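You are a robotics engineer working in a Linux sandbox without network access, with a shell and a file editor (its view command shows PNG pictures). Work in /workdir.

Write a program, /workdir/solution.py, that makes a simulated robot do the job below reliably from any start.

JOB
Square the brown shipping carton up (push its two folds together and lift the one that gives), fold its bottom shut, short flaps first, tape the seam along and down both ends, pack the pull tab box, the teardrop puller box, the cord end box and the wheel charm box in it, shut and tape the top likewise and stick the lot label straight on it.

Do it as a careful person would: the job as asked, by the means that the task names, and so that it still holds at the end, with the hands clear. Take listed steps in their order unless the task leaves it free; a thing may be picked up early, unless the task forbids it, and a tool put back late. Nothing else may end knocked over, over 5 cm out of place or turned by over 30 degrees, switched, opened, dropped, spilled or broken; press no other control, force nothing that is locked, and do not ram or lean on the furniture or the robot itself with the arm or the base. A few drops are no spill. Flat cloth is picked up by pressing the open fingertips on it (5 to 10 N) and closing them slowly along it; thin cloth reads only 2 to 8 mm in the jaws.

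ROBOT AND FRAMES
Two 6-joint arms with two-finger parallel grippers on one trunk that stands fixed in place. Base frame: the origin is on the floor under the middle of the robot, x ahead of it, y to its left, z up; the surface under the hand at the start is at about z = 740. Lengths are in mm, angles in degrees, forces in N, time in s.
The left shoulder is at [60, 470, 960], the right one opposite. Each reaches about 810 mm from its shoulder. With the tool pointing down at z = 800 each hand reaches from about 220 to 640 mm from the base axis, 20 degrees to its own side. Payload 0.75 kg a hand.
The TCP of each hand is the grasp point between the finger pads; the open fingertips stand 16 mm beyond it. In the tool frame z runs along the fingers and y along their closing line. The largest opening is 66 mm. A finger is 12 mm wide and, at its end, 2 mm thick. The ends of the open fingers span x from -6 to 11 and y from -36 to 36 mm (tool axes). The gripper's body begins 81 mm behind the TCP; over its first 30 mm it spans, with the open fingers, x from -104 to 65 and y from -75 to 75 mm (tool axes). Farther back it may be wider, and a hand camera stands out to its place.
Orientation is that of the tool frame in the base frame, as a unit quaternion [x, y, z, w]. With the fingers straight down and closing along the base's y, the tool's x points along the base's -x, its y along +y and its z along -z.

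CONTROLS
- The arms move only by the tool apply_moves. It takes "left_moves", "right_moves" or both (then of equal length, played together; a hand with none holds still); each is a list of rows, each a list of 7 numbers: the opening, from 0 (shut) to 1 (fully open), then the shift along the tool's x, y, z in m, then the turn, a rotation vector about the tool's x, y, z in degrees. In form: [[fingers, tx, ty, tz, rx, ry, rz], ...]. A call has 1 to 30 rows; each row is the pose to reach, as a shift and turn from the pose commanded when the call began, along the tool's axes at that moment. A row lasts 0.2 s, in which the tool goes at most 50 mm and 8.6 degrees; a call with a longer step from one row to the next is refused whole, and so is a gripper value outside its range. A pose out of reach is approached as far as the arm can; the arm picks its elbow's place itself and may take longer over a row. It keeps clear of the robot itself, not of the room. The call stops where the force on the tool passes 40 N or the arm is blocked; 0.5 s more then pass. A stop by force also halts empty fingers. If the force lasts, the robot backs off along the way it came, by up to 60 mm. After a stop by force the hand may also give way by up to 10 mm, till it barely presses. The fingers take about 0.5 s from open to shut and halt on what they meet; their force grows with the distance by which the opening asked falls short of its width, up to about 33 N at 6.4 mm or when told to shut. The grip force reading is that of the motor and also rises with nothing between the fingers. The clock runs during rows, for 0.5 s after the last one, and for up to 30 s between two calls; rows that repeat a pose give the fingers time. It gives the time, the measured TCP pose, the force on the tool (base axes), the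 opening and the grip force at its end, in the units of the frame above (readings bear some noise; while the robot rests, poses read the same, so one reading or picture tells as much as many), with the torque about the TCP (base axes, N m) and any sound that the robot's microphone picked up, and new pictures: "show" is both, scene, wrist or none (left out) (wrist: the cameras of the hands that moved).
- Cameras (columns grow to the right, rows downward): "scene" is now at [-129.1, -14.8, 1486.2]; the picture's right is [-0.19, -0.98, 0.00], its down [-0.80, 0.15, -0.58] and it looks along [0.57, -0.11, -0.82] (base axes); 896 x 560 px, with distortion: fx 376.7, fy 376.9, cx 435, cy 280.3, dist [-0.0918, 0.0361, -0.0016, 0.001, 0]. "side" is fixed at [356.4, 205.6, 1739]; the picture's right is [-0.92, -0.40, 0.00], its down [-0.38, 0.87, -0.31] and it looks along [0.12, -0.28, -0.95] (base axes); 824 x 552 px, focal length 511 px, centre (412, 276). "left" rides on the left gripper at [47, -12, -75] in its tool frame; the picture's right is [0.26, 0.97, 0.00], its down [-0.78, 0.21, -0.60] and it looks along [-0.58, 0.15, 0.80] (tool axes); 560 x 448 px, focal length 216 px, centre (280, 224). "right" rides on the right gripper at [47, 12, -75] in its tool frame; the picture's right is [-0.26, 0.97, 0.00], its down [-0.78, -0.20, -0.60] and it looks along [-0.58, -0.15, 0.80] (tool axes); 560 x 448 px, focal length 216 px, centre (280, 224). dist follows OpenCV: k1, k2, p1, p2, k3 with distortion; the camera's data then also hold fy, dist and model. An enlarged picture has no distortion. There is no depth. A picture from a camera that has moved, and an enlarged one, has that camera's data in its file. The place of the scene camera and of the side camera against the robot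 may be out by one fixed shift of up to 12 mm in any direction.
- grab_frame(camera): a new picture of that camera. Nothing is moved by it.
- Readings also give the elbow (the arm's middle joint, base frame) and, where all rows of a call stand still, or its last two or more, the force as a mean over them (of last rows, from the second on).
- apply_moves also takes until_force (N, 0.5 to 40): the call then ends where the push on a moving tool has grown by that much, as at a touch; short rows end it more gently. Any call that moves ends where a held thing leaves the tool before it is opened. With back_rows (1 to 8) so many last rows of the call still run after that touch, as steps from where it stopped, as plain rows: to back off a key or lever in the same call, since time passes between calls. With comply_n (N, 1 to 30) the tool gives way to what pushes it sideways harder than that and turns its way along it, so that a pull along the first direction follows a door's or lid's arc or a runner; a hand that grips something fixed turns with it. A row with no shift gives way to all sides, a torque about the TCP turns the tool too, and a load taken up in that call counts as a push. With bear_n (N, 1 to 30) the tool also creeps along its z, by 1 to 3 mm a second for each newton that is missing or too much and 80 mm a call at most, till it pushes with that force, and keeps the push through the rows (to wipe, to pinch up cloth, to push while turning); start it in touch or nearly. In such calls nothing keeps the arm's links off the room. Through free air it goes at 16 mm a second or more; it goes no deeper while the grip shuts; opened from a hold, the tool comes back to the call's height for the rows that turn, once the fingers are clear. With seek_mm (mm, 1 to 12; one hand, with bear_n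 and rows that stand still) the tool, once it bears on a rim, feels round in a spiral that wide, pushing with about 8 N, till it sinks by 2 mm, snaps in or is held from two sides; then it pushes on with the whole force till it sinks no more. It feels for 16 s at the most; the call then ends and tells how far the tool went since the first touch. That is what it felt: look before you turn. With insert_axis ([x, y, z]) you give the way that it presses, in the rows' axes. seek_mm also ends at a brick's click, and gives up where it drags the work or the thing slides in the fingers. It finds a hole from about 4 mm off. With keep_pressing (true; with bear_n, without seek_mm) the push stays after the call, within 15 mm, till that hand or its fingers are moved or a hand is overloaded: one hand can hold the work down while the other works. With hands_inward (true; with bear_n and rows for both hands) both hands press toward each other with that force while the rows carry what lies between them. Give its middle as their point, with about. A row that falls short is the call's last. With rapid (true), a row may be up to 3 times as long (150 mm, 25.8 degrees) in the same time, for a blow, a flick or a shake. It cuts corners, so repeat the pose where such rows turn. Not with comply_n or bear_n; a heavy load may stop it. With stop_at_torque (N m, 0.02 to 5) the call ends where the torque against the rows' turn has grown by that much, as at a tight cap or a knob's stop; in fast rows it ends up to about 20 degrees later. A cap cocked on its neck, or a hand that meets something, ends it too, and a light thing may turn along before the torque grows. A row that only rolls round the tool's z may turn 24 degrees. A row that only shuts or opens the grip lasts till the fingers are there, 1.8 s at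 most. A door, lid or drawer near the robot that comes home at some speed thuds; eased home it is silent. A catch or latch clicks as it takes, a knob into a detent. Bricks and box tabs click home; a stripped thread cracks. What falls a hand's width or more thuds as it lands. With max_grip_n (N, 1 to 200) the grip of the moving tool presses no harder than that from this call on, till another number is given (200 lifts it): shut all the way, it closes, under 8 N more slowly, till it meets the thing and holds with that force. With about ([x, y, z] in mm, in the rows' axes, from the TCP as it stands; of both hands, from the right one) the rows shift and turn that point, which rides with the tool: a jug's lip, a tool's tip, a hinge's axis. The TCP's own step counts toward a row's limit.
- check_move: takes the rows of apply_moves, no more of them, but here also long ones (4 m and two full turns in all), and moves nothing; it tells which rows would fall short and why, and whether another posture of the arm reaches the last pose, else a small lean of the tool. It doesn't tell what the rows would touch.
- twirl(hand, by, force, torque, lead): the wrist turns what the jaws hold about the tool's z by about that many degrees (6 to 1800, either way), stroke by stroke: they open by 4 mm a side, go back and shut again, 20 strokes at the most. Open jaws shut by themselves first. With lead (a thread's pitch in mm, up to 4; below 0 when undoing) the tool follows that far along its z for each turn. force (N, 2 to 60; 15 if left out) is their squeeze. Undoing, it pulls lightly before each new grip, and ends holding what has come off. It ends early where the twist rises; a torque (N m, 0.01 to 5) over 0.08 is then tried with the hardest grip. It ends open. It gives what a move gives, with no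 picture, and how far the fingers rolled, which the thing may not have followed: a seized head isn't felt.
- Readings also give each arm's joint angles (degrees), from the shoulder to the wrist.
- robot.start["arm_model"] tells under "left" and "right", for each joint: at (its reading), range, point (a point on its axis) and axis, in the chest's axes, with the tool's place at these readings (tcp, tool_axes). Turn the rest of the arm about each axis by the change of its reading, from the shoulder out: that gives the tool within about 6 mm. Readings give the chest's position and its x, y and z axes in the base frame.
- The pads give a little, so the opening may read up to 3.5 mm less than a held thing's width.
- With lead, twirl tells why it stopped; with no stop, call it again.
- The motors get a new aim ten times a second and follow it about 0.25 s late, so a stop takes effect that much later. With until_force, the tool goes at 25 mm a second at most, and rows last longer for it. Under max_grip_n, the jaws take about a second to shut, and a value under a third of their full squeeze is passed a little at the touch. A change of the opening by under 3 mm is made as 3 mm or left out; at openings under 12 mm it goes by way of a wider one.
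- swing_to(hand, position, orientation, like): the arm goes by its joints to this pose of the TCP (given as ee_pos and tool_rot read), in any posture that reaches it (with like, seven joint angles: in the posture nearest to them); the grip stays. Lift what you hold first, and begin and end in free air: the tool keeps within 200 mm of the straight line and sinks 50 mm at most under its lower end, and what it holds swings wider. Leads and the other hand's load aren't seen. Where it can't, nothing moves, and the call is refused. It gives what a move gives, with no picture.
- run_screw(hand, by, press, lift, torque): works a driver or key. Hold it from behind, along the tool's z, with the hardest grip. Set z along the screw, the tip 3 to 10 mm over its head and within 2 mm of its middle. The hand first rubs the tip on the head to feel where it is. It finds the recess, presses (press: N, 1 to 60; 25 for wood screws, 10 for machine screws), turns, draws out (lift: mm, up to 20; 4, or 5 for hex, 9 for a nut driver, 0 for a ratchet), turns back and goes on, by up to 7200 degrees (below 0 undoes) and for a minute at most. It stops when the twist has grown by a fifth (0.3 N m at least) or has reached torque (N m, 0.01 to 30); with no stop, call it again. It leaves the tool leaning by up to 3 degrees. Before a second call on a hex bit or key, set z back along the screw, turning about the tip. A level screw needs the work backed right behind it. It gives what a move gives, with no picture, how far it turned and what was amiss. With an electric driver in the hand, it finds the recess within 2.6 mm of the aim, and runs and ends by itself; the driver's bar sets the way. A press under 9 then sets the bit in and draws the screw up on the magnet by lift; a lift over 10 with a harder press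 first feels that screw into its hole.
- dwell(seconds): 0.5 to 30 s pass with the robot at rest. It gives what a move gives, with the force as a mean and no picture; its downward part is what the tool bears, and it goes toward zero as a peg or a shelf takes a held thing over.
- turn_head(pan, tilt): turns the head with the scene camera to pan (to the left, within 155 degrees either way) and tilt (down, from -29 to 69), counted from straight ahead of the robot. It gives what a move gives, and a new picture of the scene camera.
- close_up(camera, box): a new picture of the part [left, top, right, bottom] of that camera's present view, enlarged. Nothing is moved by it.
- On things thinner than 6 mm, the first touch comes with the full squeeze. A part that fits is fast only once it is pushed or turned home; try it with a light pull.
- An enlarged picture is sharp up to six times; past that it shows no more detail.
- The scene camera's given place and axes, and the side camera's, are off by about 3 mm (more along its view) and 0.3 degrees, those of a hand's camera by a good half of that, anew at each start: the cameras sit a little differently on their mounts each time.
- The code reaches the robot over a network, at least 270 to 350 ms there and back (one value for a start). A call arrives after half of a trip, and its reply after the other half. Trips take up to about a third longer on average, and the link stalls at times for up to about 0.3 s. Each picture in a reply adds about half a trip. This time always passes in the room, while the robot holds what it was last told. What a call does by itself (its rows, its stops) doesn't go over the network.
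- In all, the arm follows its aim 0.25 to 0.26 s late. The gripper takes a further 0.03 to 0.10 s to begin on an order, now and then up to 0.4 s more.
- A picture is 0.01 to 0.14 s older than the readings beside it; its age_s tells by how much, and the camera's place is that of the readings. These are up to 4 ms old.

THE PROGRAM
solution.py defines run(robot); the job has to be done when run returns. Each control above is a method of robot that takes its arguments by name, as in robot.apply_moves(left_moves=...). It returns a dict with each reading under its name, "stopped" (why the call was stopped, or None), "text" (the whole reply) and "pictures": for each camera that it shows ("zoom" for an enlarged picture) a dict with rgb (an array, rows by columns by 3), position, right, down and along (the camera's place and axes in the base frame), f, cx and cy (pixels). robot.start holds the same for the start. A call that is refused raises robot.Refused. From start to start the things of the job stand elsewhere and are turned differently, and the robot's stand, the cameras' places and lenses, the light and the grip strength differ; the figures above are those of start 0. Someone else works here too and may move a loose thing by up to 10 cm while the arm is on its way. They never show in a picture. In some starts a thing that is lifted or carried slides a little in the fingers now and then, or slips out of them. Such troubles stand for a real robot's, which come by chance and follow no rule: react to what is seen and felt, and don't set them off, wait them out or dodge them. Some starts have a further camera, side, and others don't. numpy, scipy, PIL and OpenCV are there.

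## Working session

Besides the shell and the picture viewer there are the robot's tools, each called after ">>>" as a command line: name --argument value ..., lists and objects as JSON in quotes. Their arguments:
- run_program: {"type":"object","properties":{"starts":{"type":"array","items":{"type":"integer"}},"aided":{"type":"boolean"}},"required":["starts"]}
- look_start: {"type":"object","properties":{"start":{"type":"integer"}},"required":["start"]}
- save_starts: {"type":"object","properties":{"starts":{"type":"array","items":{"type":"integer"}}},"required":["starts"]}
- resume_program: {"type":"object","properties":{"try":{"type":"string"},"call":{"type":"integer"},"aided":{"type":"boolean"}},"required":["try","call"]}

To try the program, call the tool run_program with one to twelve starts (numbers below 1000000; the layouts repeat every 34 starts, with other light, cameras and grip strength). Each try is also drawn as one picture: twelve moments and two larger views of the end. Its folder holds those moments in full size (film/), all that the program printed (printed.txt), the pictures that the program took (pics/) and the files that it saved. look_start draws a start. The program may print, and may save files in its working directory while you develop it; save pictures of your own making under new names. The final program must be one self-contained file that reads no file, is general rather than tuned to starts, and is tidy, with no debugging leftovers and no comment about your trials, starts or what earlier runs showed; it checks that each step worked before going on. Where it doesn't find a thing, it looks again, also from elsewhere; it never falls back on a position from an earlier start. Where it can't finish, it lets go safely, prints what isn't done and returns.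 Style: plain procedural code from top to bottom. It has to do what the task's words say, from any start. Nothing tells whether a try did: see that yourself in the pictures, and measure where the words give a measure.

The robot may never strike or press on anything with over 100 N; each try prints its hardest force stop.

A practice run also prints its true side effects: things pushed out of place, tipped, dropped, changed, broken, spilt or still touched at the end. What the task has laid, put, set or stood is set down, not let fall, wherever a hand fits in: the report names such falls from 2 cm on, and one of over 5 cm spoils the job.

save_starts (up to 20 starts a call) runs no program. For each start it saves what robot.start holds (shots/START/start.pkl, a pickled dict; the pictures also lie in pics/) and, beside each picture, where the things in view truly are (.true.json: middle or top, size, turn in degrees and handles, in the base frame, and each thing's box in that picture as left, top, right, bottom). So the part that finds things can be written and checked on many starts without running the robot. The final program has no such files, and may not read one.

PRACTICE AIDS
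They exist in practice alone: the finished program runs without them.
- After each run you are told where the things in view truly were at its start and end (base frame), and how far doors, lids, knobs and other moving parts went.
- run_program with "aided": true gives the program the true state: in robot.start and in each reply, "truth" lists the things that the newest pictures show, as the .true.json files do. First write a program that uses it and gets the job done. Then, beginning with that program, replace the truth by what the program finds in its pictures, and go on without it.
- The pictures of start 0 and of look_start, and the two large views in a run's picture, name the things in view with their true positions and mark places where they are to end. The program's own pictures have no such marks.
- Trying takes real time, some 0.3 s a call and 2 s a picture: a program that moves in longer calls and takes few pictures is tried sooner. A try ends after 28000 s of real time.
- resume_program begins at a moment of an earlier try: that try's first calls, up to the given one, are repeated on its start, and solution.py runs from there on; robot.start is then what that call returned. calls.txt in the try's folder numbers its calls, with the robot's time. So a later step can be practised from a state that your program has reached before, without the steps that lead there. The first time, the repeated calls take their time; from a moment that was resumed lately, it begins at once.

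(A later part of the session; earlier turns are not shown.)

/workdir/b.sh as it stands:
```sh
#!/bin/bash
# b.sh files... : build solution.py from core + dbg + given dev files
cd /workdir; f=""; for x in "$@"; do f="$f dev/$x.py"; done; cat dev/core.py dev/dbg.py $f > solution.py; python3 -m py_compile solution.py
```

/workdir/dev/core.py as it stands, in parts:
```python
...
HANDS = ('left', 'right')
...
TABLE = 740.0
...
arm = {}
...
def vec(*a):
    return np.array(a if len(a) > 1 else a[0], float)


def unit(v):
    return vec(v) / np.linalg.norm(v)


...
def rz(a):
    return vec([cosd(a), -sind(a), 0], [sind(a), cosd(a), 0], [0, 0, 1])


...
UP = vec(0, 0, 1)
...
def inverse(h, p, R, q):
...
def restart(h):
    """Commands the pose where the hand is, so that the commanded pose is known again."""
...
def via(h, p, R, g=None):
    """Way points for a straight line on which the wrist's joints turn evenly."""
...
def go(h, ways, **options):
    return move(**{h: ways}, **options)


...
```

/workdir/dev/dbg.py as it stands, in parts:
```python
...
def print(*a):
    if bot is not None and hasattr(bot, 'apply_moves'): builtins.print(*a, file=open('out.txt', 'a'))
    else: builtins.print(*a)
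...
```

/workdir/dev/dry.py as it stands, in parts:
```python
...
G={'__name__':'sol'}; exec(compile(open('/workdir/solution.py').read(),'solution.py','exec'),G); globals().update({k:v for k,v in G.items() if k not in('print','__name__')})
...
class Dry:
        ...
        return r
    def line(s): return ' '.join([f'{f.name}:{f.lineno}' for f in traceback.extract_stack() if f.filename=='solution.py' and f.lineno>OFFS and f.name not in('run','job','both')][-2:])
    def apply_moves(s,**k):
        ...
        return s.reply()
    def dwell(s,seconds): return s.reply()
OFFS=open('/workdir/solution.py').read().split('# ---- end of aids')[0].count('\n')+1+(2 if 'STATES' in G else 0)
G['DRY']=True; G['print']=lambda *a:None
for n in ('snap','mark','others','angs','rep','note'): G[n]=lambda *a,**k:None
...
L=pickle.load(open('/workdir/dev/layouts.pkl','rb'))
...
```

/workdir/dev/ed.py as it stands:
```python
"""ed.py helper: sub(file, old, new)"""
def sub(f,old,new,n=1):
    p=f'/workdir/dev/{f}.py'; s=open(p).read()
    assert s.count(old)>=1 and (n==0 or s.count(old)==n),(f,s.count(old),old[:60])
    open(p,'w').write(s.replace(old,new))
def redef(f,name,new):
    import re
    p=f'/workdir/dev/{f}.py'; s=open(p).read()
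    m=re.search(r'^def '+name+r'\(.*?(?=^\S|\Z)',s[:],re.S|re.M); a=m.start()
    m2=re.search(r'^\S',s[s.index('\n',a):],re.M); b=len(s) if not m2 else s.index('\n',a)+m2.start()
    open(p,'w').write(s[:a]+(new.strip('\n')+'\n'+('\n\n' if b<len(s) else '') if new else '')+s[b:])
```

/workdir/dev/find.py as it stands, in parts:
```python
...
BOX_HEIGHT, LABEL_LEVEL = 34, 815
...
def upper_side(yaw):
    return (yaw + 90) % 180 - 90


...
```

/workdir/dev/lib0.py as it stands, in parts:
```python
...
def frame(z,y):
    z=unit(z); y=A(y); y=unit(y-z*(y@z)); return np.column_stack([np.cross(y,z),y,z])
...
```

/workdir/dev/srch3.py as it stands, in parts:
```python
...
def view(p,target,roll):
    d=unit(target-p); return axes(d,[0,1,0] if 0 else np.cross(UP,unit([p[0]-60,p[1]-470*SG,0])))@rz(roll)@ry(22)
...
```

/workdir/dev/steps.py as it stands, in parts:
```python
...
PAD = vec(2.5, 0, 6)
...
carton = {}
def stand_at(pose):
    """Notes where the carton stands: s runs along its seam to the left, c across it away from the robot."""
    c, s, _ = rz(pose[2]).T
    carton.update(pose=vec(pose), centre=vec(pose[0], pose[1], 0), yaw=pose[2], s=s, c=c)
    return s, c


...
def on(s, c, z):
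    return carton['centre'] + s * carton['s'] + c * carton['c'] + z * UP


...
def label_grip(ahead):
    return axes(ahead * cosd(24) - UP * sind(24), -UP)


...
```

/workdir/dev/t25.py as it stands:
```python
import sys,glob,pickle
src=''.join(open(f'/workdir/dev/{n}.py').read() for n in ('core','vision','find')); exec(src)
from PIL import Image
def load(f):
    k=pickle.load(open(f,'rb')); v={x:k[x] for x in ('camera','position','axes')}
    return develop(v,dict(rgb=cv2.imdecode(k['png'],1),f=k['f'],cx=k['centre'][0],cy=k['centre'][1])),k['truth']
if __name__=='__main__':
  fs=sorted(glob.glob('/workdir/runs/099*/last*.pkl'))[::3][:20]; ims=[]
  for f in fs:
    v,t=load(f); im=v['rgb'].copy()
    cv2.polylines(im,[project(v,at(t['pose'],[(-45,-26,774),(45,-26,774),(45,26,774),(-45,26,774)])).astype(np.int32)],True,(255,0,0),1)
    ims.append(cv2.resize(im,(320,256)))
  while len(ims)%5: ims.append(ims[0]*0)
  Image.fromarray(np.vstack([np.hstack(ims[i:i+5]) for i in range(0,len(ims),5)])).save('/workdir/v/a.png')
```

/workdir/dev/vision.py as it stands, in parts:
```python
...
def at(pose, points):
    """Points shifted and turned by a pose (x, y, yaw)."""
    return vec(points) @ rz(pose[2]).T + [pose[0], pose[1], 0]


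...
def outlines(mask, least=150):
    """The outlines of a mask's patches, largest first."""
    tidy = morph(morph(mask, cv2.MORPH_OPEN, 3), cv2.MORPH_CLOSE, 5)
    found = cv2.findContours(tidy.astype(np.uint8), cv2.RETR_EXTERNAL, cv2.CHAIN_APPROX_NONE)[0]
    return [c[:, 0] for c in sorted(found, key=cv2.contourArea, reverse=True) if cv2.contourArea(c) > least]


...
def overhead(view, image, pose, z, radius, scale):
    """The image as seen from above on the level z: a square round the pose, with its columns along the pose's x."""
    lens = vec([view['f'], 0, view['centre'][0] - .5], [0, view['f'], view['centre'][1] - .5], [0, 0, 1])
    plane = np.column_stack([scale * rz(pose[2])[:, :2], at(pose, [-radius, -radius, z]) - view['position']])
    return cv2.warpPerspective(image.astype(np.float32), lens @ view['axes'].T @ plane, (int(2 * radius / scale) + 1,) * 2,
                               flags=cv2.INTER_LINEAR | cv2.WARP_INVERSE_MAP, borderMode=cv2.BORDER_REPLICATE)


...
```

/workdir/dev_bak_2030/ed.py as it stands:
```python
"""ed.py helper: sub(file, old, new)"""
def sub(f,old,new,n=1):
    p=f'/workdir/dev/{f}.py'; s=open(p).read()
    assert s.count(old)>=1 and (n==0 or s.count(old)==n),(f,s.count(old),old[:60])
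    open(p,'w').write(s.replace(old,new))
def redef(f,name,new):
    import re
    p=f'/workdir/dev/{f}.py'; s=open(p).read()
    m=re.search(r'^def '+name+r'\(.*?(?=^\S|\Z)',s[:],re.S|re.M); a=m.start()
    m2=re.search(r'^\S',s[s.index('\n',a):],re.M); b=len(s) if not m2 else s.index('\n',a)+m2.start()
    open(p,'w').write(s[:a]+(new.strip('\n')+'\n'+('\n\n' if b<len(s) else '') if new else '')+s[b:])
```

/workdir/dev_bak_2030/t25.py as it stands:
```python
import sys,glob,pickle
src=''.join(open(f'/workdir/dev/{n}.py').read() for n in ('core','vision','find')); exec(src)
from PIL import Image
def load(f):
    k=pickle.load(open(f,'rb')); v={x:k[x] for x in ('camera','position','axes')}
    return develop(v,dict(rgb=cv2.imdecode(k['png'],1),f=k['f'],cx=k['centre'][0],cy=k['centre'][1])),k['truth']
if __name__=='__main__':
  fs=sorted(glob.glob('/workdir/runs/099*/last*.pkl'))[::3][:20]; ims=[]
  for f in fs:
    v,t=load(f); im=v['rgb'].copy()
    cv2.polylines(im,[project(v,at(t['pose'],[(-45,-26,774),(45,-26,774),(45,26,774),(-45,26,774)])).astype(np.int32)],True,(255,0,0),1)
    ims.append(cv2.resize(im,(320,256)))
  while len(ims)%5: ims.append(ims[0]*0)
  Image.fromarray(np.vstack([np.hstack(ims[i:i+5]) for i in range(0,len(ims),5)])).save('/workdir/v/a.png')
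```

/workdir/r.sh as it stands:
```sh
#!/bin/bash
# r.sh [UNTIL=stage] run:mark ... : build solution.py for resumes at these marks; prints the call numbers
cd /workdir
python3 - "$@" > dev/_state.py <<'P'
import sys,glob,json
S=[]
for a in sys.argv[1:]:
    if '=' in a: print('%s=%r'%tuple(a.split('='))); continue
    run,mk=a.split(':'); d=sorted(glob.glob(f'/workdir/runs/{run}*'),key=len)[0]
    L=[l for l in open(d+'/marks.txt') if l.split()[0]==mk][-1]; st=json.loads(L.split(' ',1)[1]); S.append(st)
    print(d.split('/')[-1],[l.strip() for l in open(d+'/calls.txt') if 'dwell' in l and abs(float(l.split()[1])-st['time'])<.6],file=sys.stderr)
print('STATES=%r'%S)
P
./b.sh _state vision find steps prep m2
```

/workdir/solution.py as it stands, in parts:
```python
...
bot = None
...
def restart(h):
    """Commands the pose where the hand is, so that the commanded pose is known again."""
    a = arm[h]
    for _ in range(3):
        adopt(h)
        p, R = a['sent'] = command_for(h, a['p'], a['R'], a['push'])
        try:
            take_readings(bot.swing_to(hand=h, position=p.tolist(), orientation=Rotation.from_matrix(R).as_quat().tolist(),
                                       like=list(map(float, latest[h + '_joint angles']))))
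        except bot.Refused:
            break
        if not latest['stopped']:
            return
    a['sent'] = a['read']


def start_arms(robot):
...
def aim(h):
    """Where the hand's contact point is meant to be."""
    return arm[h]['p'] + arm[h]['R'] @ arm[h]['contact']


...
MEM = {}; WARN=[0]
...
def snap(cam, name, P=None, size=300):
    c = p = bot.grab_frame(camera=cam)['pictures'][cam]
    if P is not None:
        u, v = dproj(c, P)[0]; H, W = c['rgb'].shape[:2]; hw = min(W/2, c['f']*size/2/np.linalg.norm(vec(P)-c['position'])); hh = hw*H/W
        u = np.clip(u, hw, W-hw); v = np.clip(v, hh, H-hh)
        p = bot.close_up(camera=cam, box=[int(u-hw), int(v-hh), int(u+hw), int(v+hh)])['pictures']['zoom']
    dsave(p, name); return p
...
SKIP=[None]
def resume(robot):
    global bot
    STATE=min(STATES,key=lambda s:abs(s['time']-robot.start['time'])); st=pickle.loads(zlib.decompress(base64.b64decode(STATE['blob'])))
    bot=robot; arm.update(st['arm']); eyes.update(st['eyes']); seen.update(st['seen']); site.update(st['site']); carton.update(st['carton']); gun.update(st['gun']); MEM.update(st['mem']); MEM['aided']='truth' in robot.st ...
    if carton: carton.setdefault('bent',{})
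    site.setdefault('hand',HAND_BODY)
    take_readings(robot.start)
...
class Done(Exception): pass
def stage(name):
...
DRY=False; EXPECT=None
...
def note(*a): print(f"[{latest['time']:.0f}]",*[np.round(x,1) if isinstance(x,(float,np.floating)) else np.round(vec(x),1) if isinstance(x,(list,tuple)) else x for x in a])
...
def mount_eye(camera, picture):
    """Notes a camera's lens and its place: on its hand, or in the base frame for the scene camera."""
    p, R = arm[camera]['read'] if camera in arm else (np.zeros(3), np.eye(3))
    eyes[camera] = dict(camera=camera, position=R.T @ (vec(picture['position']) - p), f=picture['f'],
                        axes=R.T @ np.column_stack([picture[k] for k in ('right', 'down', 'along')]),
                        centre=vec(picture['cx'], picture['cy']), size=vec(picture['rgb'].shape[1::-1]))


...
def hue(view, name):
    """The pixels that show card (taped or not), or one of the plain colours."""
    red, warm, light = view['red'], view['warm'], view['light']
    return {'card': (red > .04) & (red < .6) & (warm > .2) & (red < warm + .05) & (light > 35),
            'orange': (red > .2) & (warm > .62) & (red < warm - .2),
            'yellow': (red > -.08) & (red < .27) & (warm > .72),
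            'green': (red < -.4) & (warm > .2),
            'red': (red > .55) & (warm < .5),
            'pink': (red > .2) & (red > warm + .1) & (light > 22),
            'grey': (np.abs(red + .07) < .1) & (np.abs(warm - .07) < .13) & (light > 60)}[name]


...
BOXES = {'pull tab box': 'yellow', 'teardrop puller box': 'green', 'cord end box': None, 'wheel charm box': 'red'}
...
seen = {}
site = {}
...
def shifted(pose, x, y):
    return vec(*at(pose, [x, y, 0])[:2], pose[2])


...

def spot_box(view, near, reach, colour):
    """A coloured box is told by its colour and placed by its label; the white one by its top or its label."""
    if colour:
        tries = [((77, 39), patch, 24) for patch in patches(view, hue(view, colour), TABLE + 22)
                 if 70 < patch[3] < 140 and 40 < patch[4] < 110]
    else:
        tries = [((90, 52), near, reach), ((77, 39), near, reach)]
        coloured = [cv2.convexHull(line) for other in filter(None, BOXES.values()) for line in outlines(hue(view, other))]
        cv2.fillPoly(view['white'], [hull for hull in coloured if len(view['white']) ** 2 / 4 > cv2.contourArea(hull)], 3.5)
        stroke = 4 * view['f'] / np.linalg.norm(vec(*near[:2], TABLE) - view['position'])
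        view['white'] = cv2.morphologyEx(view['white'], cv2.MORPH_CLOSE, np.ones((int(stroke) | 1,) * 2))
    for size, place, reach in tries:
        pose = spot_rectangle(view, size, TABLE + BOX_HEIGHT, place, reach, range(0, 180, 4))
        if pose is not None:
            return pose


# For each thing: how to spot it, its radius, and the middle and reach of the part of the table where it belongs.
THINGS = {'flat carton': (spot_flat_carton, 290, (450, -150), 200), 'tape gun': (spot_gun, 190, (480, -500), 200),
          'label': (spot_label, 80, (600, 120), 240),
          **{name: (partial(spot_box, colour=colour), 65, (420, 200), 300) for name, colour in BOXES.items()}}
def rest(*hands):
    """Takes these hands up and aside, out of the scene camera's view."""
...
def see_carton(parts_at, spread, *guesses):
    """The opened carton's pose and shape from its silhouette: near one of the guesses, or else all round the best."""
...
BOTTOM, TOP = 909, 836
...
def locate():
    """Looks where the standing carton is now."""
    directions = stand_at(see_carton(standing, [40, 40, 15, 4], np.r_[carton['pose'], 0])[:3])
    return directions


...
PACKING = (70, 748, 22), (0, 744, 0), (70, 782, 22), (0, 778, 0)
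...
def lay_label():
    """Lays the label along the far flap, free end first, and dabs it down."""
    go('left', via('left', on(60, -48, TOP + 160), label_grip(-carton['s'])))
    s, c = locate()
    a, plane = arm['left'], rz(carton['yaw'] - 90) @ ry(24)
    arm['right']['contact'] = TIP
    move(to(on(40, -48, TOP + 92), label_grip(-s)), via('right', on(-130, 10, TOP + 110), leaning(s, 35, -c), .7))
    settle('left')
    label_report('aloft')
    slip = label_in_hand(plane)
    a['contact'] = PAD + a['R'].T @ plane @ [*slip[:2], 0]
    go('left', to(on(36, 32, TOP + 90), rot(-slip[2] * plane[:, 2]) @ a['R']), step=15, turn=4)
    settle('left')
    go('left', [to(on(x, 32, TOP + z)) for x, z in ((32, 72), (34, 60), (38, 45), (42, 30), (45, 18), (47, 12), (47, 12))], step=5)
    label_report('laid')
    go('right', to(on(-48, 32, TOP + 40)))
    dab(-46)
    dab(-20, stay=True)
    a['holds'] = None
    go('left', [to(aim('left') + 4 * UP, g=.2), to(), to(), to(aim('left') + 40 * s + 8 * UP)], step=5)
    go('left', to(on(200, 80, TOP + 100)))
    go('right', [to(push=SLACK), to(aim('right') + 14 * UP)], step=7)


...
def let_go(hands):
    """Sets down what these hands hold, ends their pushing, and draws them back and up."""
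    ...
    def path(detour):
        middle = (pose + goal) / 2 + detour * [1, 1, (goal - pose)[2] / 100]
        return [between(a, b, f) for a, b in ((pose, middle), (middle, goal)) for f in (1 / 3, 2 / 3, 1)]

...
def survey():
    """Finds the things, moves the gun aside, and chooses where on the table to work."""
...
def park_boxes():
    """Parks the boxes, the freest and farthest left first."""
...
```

```bash
cd /workdir && cat > dev/t27.py <<'E'
exec(open('/workdir/dev/t25.py').read().split("if __name__")[0])
def spot_print(view, near, dbg=None):
    light = overhead(view, view['light'], near, TABLE + BOX_HEIGHT, 70, .5)
    paper = cv2.morphologyEx(light, cv2.MORPH_CLOSE, np.ones((9, 9)))
    _, parts, sizes, _ = cv2.connectedComponentsWithStats((light < .72 * paper).astype(np.uint8))
    letters = ((sizes[:, 2:4].max(1) < 60) & (sizes[:, 2:4].min(1) > 1))[parts]
    blob = cv2.morphologyEx(letters.astype(np.uint8), cv2.MORPH_CLOSE, np.ones((25, 25)))>0
    if dbg is not None: dbg.append(np.dstack([light,light,np.where(blob,255,light)]).clip(0,255).astype(np.uint8))
    out=[]
    for line in outlines(blob):
        centre, sides, yaw = cv2.minAreaRect(np.float32(line / 2 - 70))
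        out.append(np.round([*centre,upper_side(yaw+90*(sides[0]<sides[1])),max(sides),min(sides)],1).tolist())
    return out
fs=sorted(glob.glob('/workdir/runs/099*/last*.pkl')); ims=[]
for f in fs:
    v,t=load(f); print(f[-22:],spot_print(v,t['pose'],ims)[:2])
ims=[cv2.resize(i,(150,150)) for i in ims]
while len(ims)%10: ims.append(ims[0]*0)
Image.fromarray(np.vstack([np.hstack(ims[i:i+10]) for i in range(0,len(ims),10)])).save('/workdir/v/a.png')
E
python3 dev/t27.py
```

```text
99_start50/last188.pkl [[-0.2, 0.0, 0.0, 66.5, 25.0], [54.0, -51.0, -29.7, 20.2, 4.4]]
99_start50/last202.pkl [[-0.2, -0.2, 0.0, 66.5, 24.5], [61.8, -51.6, -35.7, 26.1, 8.1]]
99_start50/last216.pkl [[-0.2, 0.2, 0.0, 66.5, 24.5], [61.0, -52.1, -35.4, 27.9, 8.2]]
99_start50/last937.pkl [[0.5, -0.2, 0.0, 67.0, 25.5], [61.6, -50.7, -35.8, 26.8, 8.5]]
99_start51/last171.pkl [[0.3, -0.0, -0.8, 65.5, 24.8], [59.2, -12.0, -41.3, 36.6, 9.0]]
99_start51/last932.pkl [[0.0, 0.0, 0.0, 67.0, 25.0], [-1.5, -67.8, 0.0, 51.0, 4.5]]
99_start51/last945.pkl [[0.5, 0.2, 0.0, 66.0, 24.5], [-1.5, -67.0, 0.0, 50.0, 6.0]]
99_start51/last958.pkl [[0.8, 0.5, 0.0, 66.5, 25.0], [-0.8, -67.0, 0.0, 50.5, 6.0]]
9_start53/last1008.pkl [[-1.0, -1.0, 0.0, 66.0, 25.0], [63.3, -52.9, -37.2, 22.8, 8.0]]
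9_start53/last1032.pkl [[-0.2, 0.0, 0.0, 66.5, 25.0], [-59.6, 2.8, 32.5, 29.1, 7.2]]
99_start53/last248.pkl [[-0.8, -0.3, 0.0, 64.5, 24.5], [43.2, 68.8, 21.0, 30.4, 9.9]]
99_start53/last286.pkl [[-0.5, -0.2, 0.0, 65.0, 24.5], [46.2, 68.6, 22.0, 33.2, 11.0]]
99_start53/last324.pkl [[-2.2, 0.8, 0.0, 65.5, 24.5], [45.7, 68.6, 20.9, 31.5, 10.2]]
99_start53/last983.pkl [[-0.8, 0.0, 0.0, 66.5, 25.0], [63.0, -55.8, -45.0, 30.1, 11.0]]
99_start55/last222.pkl [[0.2, 0.5, 0.0, 66.5, 25.0], [-60.2, 0.7, 33.7, 26.5, 4.7]]
99_start55/last233.pkl [[-0.2, 0.5, 0.0, 66.5, 25.0], [43.2, -51.6, -33.7, 13.5, 4.6]]
99_start55/last247.pkl [[0.2, 0.0, 0.0, 66.5, 25.0], [68.9, -3.9, -78.0, 51.5, 9.5]]
99_start55/last925.pkl [[0.2, 0.5, 0.0, 66.5, 25.0], [-59.7, 1.5, 29.7, 27.3, 6.8]]
99_start55/last949.pkl [[-0.2, 0.0, 0.0, 66.5, 25.0], [63.0, -51.7, -37.1, 23.5, 8.0]]
99_start55/last972.pkl [[0.5, 0.5, 0.0, 67.0, 25.0], [-59.8, 0.4, 30.3, 27.6, 6.9]]
9_start56/last1026.pkl [[-6.9, 3.8, -0.8, 64.5, 24.3], [55.1, -52.7, -33.7, 18.7, 4.3]]
9_start56/last1039.pkl [[0.4, -0.2, -0.9, 64.1, 24.3], [50.3, 67.4, 36.9, 18.7, 7.6]]
9_start56/last1070.pkl [[-7.1, 4.3, -1.0, 64.1, 24.4], [55.0, -52.4, -33.7, 18.3, 4.3]]
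99_start56/last280.pkl [[-1.5, 0.0, 0.0, 64.0, 24.0], [44.8, 66.8, 40.6, 18.9, 7.9]]
9_start57/last1270.pkl [[-0.5, 0.0, 0.0, 64.0, 24.0], [61.2, -51.9, -35.7, 27.9, 8.5]]
99_start57/last230.pkl [[-1.9, 2.8, -0.7, 65.0, 24.4], [21.7, -40.9, 19.8, 16.6, 14.2]]
99_start57/last277.pkl [[-2.0, 2.8, 0.0, 64.0, 24.5], [18.1, -40.1, 47.0, 23.0, 12.5]]
99_start57/last322.pkl [[-2.8, 2.5, 0.0, 63.5, 24.0], [14.2, -49.7, 79.6, 27.4, 8.8]]
99_start58/last120.pkl [[-0.2, 0.0, 0.0, 66.5, 25.0], [63.4, -55.6, -47.1, 30.1, 11.3]]
99_start58/last132.pkl [[-1.0, 0.2, 0.0, 66.0, 25.5], [64.4, -52.7, -35.8, 18.9, 6.9]]
99_start58/last145.pkl [[-0.2, 0.2, 0.0, 66.5, 25.5], [64.2, -55.9, -47.9, 28.7, 11.1]]
99_start58/last868.pkl [[0.6, -0.8, 0.8, 70.0, 26.5], [62.7, -51.7, -37.1, 24.6, 8.4]]
99_start58/last889.pkl [[0.1, -0.7, 0.6, 69.0, 26.1], [62.5, -51.0, -36.5, 24.6, 8.0]]
99_start58/last909.pkl [[0.6, -0.2, 0.7, 69.0, 26.2], [62.2, -52.3, -37.6, 26.0, 8.3]]
9_start59/last1091.pkl [[-0.3, -0.5, 0.0, 65.5, 25.0], [-3.8, -68.2, 0.0, 49.5, 3.5]]
99_start59/last197.pkl [[0.0, -0.5, 0.0, 66.0, 25.0], [55.2, -54.4, -33.7, 20.7, 4.6]]
99_start59/last230.pkl [[0.0, -0.5, 0.0, 66.0, 25.0], [61.4, -56.9, -40.6, 30.2, 9.4]]
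99_start59/last263.pkl [[-0.2, 0.0, 0.0, 66.5, 25.0], [61.4, -56.9, -41.1, 30.2, 9.7]]
99_start59/last340.pkl [[-4.4, -0.8, -0.8, 57.6, 24.9], [-63.9, -18.4, 2.5, 12.5, 6.7]]
99_start59/last372.pkl [[-1.0, 0.2, 0.0, 64.0, 24.5], [-64.8, -16.0, -87.3, 11.7, 11.0]]
99_start59/last406.pkl [[-3.5, -0.2, 0.0, 58.0, 24.5], [-62.5, -16.5, 0.0, 15.0, 11.0]]
99_start60/last175.pkl [[1.5, -0.5, 0.0, 63.0, 24.0], [45.2, 66.3, 39.2, 22.2, 8.6]]
99_start60/last186.pkl [[-0.4, -0.9, -2.9, 63.1, 24.0], [44.1, 65.8, 40.8, 22.8, 8.5]]
99_start60/last200.pkl [[2.1, -0.8, -0.9, 63.6, 24.1], [43.0, 65.7, 40.2, 23.9, 9.1]]
99_start60/last913.pkl [[1.8, -1.0, 0.5, 62.5, 23.6], [2.0, -67.8, 0.0, 55.0, 4.5]]
99_start60/last924.pkl [[1.0, -0.8, 0.0, 62.0, 23.5], [0.8, -67.8, 0.0, 54.5, 4.5]]
99_start60/last935.pkl [[1.2, -0.8, 1.4, 63.0, 23.6], [2.5, -67.8, 0.0, 55.0, 4.5]]
99_start61/last203.pkl [[-1.3, -0.1, -0.6, 65.5, 24.7], [62.0, -51.8, -35.5, 25.4, 8.1]]
99_start61/last215.pkl [[-0.8, 0.5, 0.0, 65.5, 25.0], [62.0, -51.8, -35.1, 25.4, 8.2]]
99_start61/last225.pkl [[-0.5, 0.5, 0.0, 66.0, 25.0], [61.8, -50.8, -34.9, 25.8, 8.2]]
99_start61/last970.pkl [[0.5, 0.5, 0.0, 66.0, 25.0], [3.0, -65.2, 0.0, 52.0, 9.5]]
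99_start61/last986.pkl [[-0.3, -0.3, 0.0, 65.5, 24.5], [1.0, -65.2, 0.0, 48.0, 9.5]]
99_start61/last998.pkl [[0.8, 0.5, 0.0, 66.5, 25.0], [1.8, -65.5, 0.0, 47.5, 9.0]]
9_start62/last1027.pkl [[0.8, -0.5, 0.0, 66.5, 25.0], [62.5, -55.4, -44.3, 31.1, 11.1]]
99_start62/last202.pkl [[-0.2, 0.5, -0.6, 66.6, 24.8], [-60.0, -64.0, 0.0, 20.0, 12.0]]
99_start62/last227.pkl [[-0.5, 0.2, 0.0, 66.0, 24.5], [63.5, -57.0, -45.0, 27.6, 10.6]]
99_start62/last252.pkl [[-0.6, 0.2, 0.5, 66.0, 25.0], [-61.5, -64.8, 0.0, 17.0, 10.5]]
9_start63/last1080.pkl [[0.8, 0.3, -0.5, 67.5, 25.3], [63.2, -54.9, -48.3, 31.5, 11.4]]
9_start63/last1092.pkl [[0.3, 0.2, -0.7, 67.5, 25.3], [54.7, -53.4, -33.7, 19.0, 4.3]]
9_start63/last1103.pkl [[0.6, -0.3, -0.7, 67.1, 25.3], [52.7, -52.0, -31.0, 19.1, 4.4]]
99_start63/last228.pkl [[0.4, 0.7, 0.5, 65.0, 24.9], [52.8, -51.4, -33.7, 20.1, 4.7]]
99_start63/last266.pkl [[0.5, 0.2, 0.0, 65.0, 24.5], [55.8, -53.7, -31.0, 19.1, 4.5]]
99_start63/last304.pkl [[0.0, 0.5, 0.0, 65.0, 25.0], [53.8, -54.2, -35.0, 19.8, 4.7]]
```

```bash
cd /workdir && cat > /tmp/t.py <<'E'
import sys
sys.argv=['x']
src=open('/workdir/dev/dry.py').read().split("for n in [int(a)")[0]
exec(src)
d=Dry(st)
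for h in HANDS: restart(h)
carton.clear(); stand_at(vec(378,-94,20)); carton.update(top=836,bent={})
for n in (23,3,22):
  lab=L[n]['label']; print('label',lab)
  for z0,goal in ((120,(40,-48,92)),(175,(60,-48,160)),(175,(40,-48,125)),(175,(40,-20,130)),(175,(40,10,140))):
    arm['left']['contact']=PAD
    p,R=at(lab,[-102,0,815+z0]),label_grip(rz(lab[2])[:,0])
    go('left',via('left',p,R))
    ways=via('left',on(goal[0],goal[1],836+goal[2]),label_grip(-carton['s']))
    out=[]
    q=arm['left']['q']
    for w in ways:
        q=inverse('left',w[0]-w[1]@PAD,w[1],q)[0]
        z=w[1][:,2]; tip=w[0]+108*unit(z-.22*UP)
        out.append(f"{(tip-carton['centre'])@carton['s']:.0f},{(tip-carton['centre'])@carton['c']:.0f},{tip[2]-836:.0f} p{q[4]:.0f}")
    print(z0,goal,' | '.join(out))
E
python3 /tmp/t.py 2>&1 | grep -v '^L '
```

```text
label [604.  65.   0.]
120 (40, -48, 92) 74,232,26 p49 | 69,207,16 p47 | 62,180,8 p45 | 53,153,3 p43 | 44,126,0 p41 | 33,101,1 p38 | 23,77,3 p36 | 12,55,7 p34 | 2,35,12 p32 | -8,19,17 p30 | -18,4,22 p28 | -26,-8,26 p26 | -33,-19,29 p24 | -39,-29,31 p22 | -45,-38,31 p19 | -49,-48,31 p17
175 (60, -48, 160) 71,228,81 p50 | 64,200,73 p46 | 56,171,67 p43 | 46,142,65 p40 | 37,115,65 p37 | 27,88,68 p34 | 17,64,72 p31 | 8,43,77 p28 | -1,24,83 p25 | -8,7,88 p22 | -15,-8,93 p19 | -21,-22,96 p16 | -25,-35,98 p13 | -29,-48,99 p10
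175 (40, -48, 125) 71,229,79 p50 | 63,202,68 p47 | 54,174,60 p45 | 44,147,54 p42 | 34,119,52 p39 | 23,94,51 p37 | 12,70,53 p34 | 2,48,56 p31 | -8,30,59 p29 | -17,13,63 p26 | -26,-1,65 p23 | -33,-13,67 p21 | -39,-25,67 p18 | -45,-36,66 p16 | -49,-48,64 p13
175 (40, -20, 130) 70,230,79 p50 | 62,204,68 p47 | 53,178,60 p44 | 42,151,56 p42 | 31,125,53 p39 | 20,100,53 p36 | 9,78,55 p33 | -2,58,58 p31 | -12,40,62 p28 | -21,25,65 p25 | -30,12,68 p22 | -37,1,70 p20 | -44,-10,70 p17 | -49,-20,69 p14
175 (40, 10, 140) 70,232,80 p50 | 61,207,70 p47 | 51,182,63 p44 | 40,157,59 p41 | 29,132,57 p38 | 17,110,58 p36 | 6,89,61 p33 | -6,70,64 p30 | -16,54,69 p27 | -26,41,73 p24 | -35,29,76 p22 | -42,19,78 p19 | -49,10,79 p16
label [654. 165.   0.]
120 (40, -48, 92) 147,312,29 p39 | 138,286,21 p38 | 128,259,13 p36 | 116,231,8 p35 | 102,202,4 p34 | 88,174,2 p32 | 74,147,3 p31 | 59,120,4 p30 | 45,95,7 p28 | 31,72,11 p27 | 17,51,16 p25 | 4,32,20 p24 | -8,14,24 p23 | -19,-2,27 p21 | -30,-18,29 p20 | -40,-33,30 p19 | -49,-48,31 p17
175 (60, -48, 160) 144,308,84 p38 | 132,279,77 p36 | 119,249,72 p34 | 105,218,69 p32 | 91,188,68 p30 | 77,159,69 p28 | 63,131,71 p26 | 49,104,75 p24 | 36,78,79 p22 | 23,54,84 p20 | 11,32,88 p18 | -0,11,92 p16 | -10,-9,95 p14 | -20,-29,97 p12 | -29,-48,99 p10
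175 (40, -48, 125) 143,309,82 p39 | 132,281,73 p37 | 119,253,65 p35 | 105,223,59 p33 | 90,194,56 p32 | 75,166,54 p30 | 60,138,54 p28 | 46,112,55 p27 | 32,87,57 p25 | 18,64,59 p23 | 5,43,61 p21 | -7,23,63 p20 | -19,5,65 p18 | -29,-13,65 p16 | -40,-31,65 p15 | -49,-48,64 p13
175 (40, -20, 130) 143,310,82 p38 | 130,283,73 p37 | 117,255,66 p35 | 102,226,60 p33 | 87,198,57 p32 | 71,170,56 p30 | 56,143,56 p28 | 40,118,57 p26 | 26,94,59 p25 | 11,72,62 p23 | -2,51,64 p21 | -15,32,67 p19 | -27,14,68 p18 | -38,-3,69 p16 | -49,-20,69 p14
175 (40, 10, 140) 142,311,83 p38 | 129,285,75 p37 | 114,258,68 p35 | 99,230,63 p33 | 83,203,61 p32 | 66,176,60 p30 | 50,150,61 p28 | 34,126,63 p26 | 19,103,65 p25 | 4,81,69 p23 | -11,62,72 p21 | -24,43,75 p19 | -37,26,77 p18 | -49,10,79 p16
label [647.  98.  -1.]
120 (40, -48, 92) 89,283,28 p43 | 84,258,19 p41 | 76,231,12 p40 | 67,204,6 p38 | 57,177,3 p36 | 47,150,2 p35 | 36,124,3 p33 | 25,99,6 p32 | 15,77,9 p30 | 4,56,13 p28 | -5,37,18 p27 | -15,20,22 p25 | -23,5,26 p24 | -31,-9,28 p22 | -38,-22,30 p20 | -44,-35,31 p19 | -49,-48,31 p17
175 (60, -48, 160) 86,277,83 p43 | 78,247,75 p40 | 68,215,70 p38 | 57,184,68 p35 | 46,154,68 p33 | 35,124,70 p30 | 25,97,73 p28 | 15,71,78 p25 | 5,48,83 p23 | -3,27,88 p20 | -11,7,92 p18 | -18,-12,96 p15 | -24,-30,98 p13 | -29,-48,99 p10
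175 (40, -48, 125) 86,279,80 p43 | 77,250,70 p41 | 66,220,62 p39 | 55,189,57 p37 | 44,160,54 p34 | 32,131,54 p32 | 20,104,55 p30 | 9,79,57 p28 | -2,57,60 p26 | -12,36,62 p24 | -21,17,65 p22 | -29,0,66 p19 | -37,-16,66 p17 | -43,-32,66 p15 | -49,-48,64 p13
175 (40, -20, 130) 85,279,81 p43 | 76,251,71 p41 | 65,222,63 p39 | 53,193,58 p36 | 41,164,56 p34 | 29,136,55 p32 | 17,110,57 p30 | 5,86,59 p27 | -6,65,62 p25 | -16,45,65 p23 | -26,27,67 p21 | -34,11,69 p19 | -42,-5,69 p16 | -49,-20,69 p14
175 (40, 10, 140) 85,281,82 p43 | 75,253,72 p41 | 63,225,66 p38 | 51,197,61 p36 | 38,170,60 p34 | 25,143,60 p32 | 13,119,62 p29 | 1,96,65 p27 | -11,75,69 p25 | -22,57,72 p23 | -32,40,75 p20 | -41,25,78 p18 | -49,10,79 p16
```

```bash
cd /workdir && cat > /tmp/p2.py <<'E'
import sys; sys.path.insert(0,'/workdir/dev')
from ed import *
sub('steps',"on(60, -48, TOP + 160)","on(40, -20, TOP + 130)")
sub('find','''def spot_box(view, near, reach, colour):
    """A coloured box is told by its colour and placed by its label; the white one by its top or its label."""
''','''def spot_print(view, near):
    """The pose of the two lines of print on a box, which show from close by."""
    light = overhead(view, view['light'], near, TABLE + BOX_HEIGHT, 70, .5)
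    ink = light < .72 * cv2.morphologyEx(light, cv2.MORPH_CLOSE, np.ones((9, 9)))
    _, parts, sizes, _ = cv2.connectedComponentsWithStats(ink.astype(np.uint8))
    letters = ((sizes[:, 2:4].max(1) < 60) & (sizes[:, 2:4].min(1) > 1))[parts]
    for line in outlines(cv2.morphologyEx(letters.astype(np.uint8), cv2.MORPH_CLOSE, np.ones((25, 25)))):
        centre, sides, yaw = cv2.minAreaRect(np.float32(line / 2 - 70))
        if 61 < max(sides) < 72 and 22.5 < min(sides) < 28 and np.hypot(*centre) < 25:
            return shifted(near, *centre) + [0, 0, upper_side(yaw + 90 * (sides[0] < sides[1]))]


def spot_box(view, near, reach, colour):
    """A coloured box is told by its colour and placed by its label; the white one by its top, its label or its print."""
''')
sub('find','''        if pose is not None:
            return pose


# For each thing''','''        if pose is not None:
            return pose
    if not colour and len(near) == 3:
        return spot_print(view, near)


# For each thing''')
sub('vision',""",
            'grey': (np.abs(red + .07) < .1) & (np.abs(warm - .07) < .13) & (light > 60)}""","}")
sub('steps',"""    for _ in range(3):
        ways = {}
        for h in hands:
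            a = arm[h]
            back = aim(h) - 45 * a['R'][:, 2] + 10 * UP
""","""    for ahead in (0, 22, 45):
        ways = {}
        for h in hands:
            a = arm[h]
            back = aim(h) - 45 * a['R'][:, 2] + [ahead, 0, 10]
""")
sub('steps',"""    directions = stand_at(see_carton(standing, [40, 40, 15, 4], np.r_[carton['pose'], 0])[:3])
    return directions
""","""    return stand_at(see_carton(standing, [40, 40, 15, 4], np.r_[carton['pose'], 0])[:3])
""")
E
python3 /tmp/p2.py; grep -n "'grey'" dev/{core,vision,find,prep,steps}.py
cat > dev/main.py <<'E'


def get_ready(robot):
    """Takes the arms over, calibrates them, finds the things and clears the middle of the table."""
    start_arms(robot)
    for h in HANDS:
        mount_eye(h, robot.start['pictures'][h])
        restart(h)
    rest(*HANDS)
    mount_eye('scene', bot.turn_head(pan=-7, tilt=52)['pictures']['scene'])
    attempt(calibrate)
    survey()
    stage('park')
    park_boxes()


def run(robot):
    todo = ['square the carton', 'shut its bottom', 'tape its bottom', 'pack the boxes', 'shut its top', 'tape its top',
            'stick the label on']
    try:
        get_ready(robot)

        stage('square')
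        attempt(square_carton)
        stage('stand')
        attempt(stand_carton_up, site['standing'])
        todo.remove('square the carton')

        stage('shortb')
        attempt(shut_flaps, site['taping'] + [5, -11, -4])
        todo.remove('shut its bottom')
        stage('gunb')
        attempt(tape_up, seen['tape gun'], hands=['right'])
        todo.remove('tape its bottom')

        stage('flip')
        attempt(turn_over, site['packing'])
        for name, place in zip(BOXES, PACKING):
            stage('pack' + name[0])
            attempt(pack_box, name, *place)
        todo.remove('pack the boxes')

        stage('shift')
        attempt(shift_carton, site['taping'])
        stage('shortt')
        attempt(shut_flaps, site['taping'])
        todo.remove('shut its top')
        stage('gunt')
        attempt(tape_up, site['gun'], hands=['right'])
        stage('home')
        attempt(move_gun, site['gun'])
        todo.remove('tape its top')

        stage('label')
        attempt(label_carton)
        if not DRY: snap('scene', 'end', on(0, 0, TOP), 400)
        note('ALL DONE')
        print('The carton is packed, taped and labelled.')
    except Exception as trouble:
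        trace(trouble)
        print(f'Stopped, as {trouble}. Not done: {", ".join(todo)}.')
        let_go(HANDS)
E
cat > dev/tail.py <<'E'


# ---- dev overrides
class Done(BaseException): pass
_attempt,_ready,_run,_park=attempt,get_ready,run,park_boxes
def attempt(*a,**k):
    if SKIP[0] is None: return _attempt(*a,**k)
def get_ready(robot):
    if 'STATES' in globals():
        resume(robot)
        if stage('park'): park_boxes()
    else:
        MEM.update(side='side' in robot.start['pictures'], aided='truth' in robot.start); _ready(robot)
def trace(trouble):
    builtins.print('TROUBLE', str(trouble)[:90], [f'{f.name}:{f.lineno}' for f in traceback.extract_tb(trouble.__traceback__)][2:8])
    print('TROUBLE', repr(trouble), [f'{f.name}:{f.lineno}' for f in traceback.extract_tb(trouble.__traceback__)])
    if DRY: raise trouble
def run(robot):
    try: _run(robot)
    except Done: pass
E
sed -i 's/steps prep m2/steps prep main tail/' r.sh
python3 - <<'E'
s=open('/workdir/dev/dry.py').read()
s=s.replace("    def dwell(s,seconds)","    def turn_head(s,**k): return s.start\n    def dwell(s,seconds)").replace("G['DRY']=True;","G['DRY']=True; G['calibrate']=lambda:None;").replace("not in('run','job','both')","not in('run','job','both','attempt')")
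open('/workdir/dev/dry.py','w').write(s)
E
cat > dev/final.py <<'E'
"""final.py: builds the tidy solution.py from the dev files"""
import ast,re,sys,builtins
HOOKS={'check','note','noteview','keepview','flat_report','box_report','gun_report','label_report','snap','stage','trace'}
src=open('/workdir/dev/head.py').read()+''.join(open(f'/workdir/dev/{n}.py').read() for n in ('core','vision','find','prep','steps','main'))
lines=src.split('\n'); drop=set()
for n in ast.walk(ast.parse(src)):
    hook=isinstance(n,ast.Expr) and isinstance(n.value,ast.Call) and getattr(n.value.func,'id','') in HOOKS
    dry=isinstance(n,ast.If) and any(getattr(x,'id','')=='DRY' for x in ast.walk(n.test))
    if hook or dry: drop|=set(range(n.lineno-1,n.end_lineno))
out='\n'.join(l for i,l in enumerate(lines) if i not in drop and not l.endswith('# dbg'))
tree=ast.parse(out)
top={n.name for n in tree.body if isinstance(n,(ast.FunctionDef,ast.ClassDef))}|{x.id for n in tree.body if isinstance(n,ast.Assign) for t in n.targets for x in ast.walk(t) if isinstance(x,ast.Name)}|{(a.asname or a.name) for n in tree.body if isinstance(n,(ast.Import,ast.ImportFrom)) for a in n.names}
loads={x.id for x in ast.walk(tree) if isinstance(x,ast.Name) and isinstance(x.ctx,ast.Load)}
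print('unused globals',top-loads-{'run'})
for f in tree.body:
    if isinstance(f,ast.FunctionDef):
        st={x.id for x in ast.walk(f) if isinstance(x,ast.Name) and isinstance(x.ctx,ast.Store)}|{x.arg for x in ast.walk(f) if isinstance(x,ast.arg)}|{x.name for x in ast.walk(f) if isinstance(x,(ast.FunctionDef,ast.ExceptHandler)) and x is not f}
        ld={x.id for x in ast.walk(f) if isinstance(x,ast.Name) and isinstance(x.ctx,ast.Load)}
        if st-ld-{'_',None,'bot'}: print(' unused in',f.name,st-ld-{'_',None})
        if ld-st-top-set(dir(builtins)): print(' UNDEFINED in',f.name,ld-st-top-set(dir(builtins)))
        if (st&top)-{'bot'}: print(' shadows in',f.name,st&top)
print(out.count('\n'),'lines; longest',max(map(len,out.split('\n'))))
open(sys.argv[1] if len(sys.argv)>1 else '/workdir/solution.py','w').write(out)
E
cat > dev/head.py <<'E'
"""Squares a flat carton up, shuts and tapes its bottom, packs four boxes, shuts and tapes its top, and labels it.

Lengths are in mm, angles in degrees and forces in N, in the base frame. A pose on the table is (x, y, yaw).
"""
E
python3 dev/final.py /tmp/final.py; ./b.sh vision find steps prep main tail && python3 dev/dry.py 3 22 2>&1 | tail
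```

```text
unused globals set()
 shadows in send {'rest'}
 unused in settle {'R', 'p'}
 unused in spot_flat_carton {'reach'}
 unused in spot_gun {'reach'}
 unused in tape_seam {'c'}
2001 lines; longest 164
== layout 3
L stand_carton_up:2188 r [462. -45. 988.] [ 39.  33.  57.  24.  70. -56.] jump 27
L tape_up:1415 tape_seam:1360 r [ 426. -226.  782.] [  37.   17.  145. -163.   81.   -3.] fore 166
== layout 22
L tape_up:1415 tape_seam:1360 r [ 426. -226.  782.] [  37.   17.  145. -163.   81.   -3.] fore 166
```

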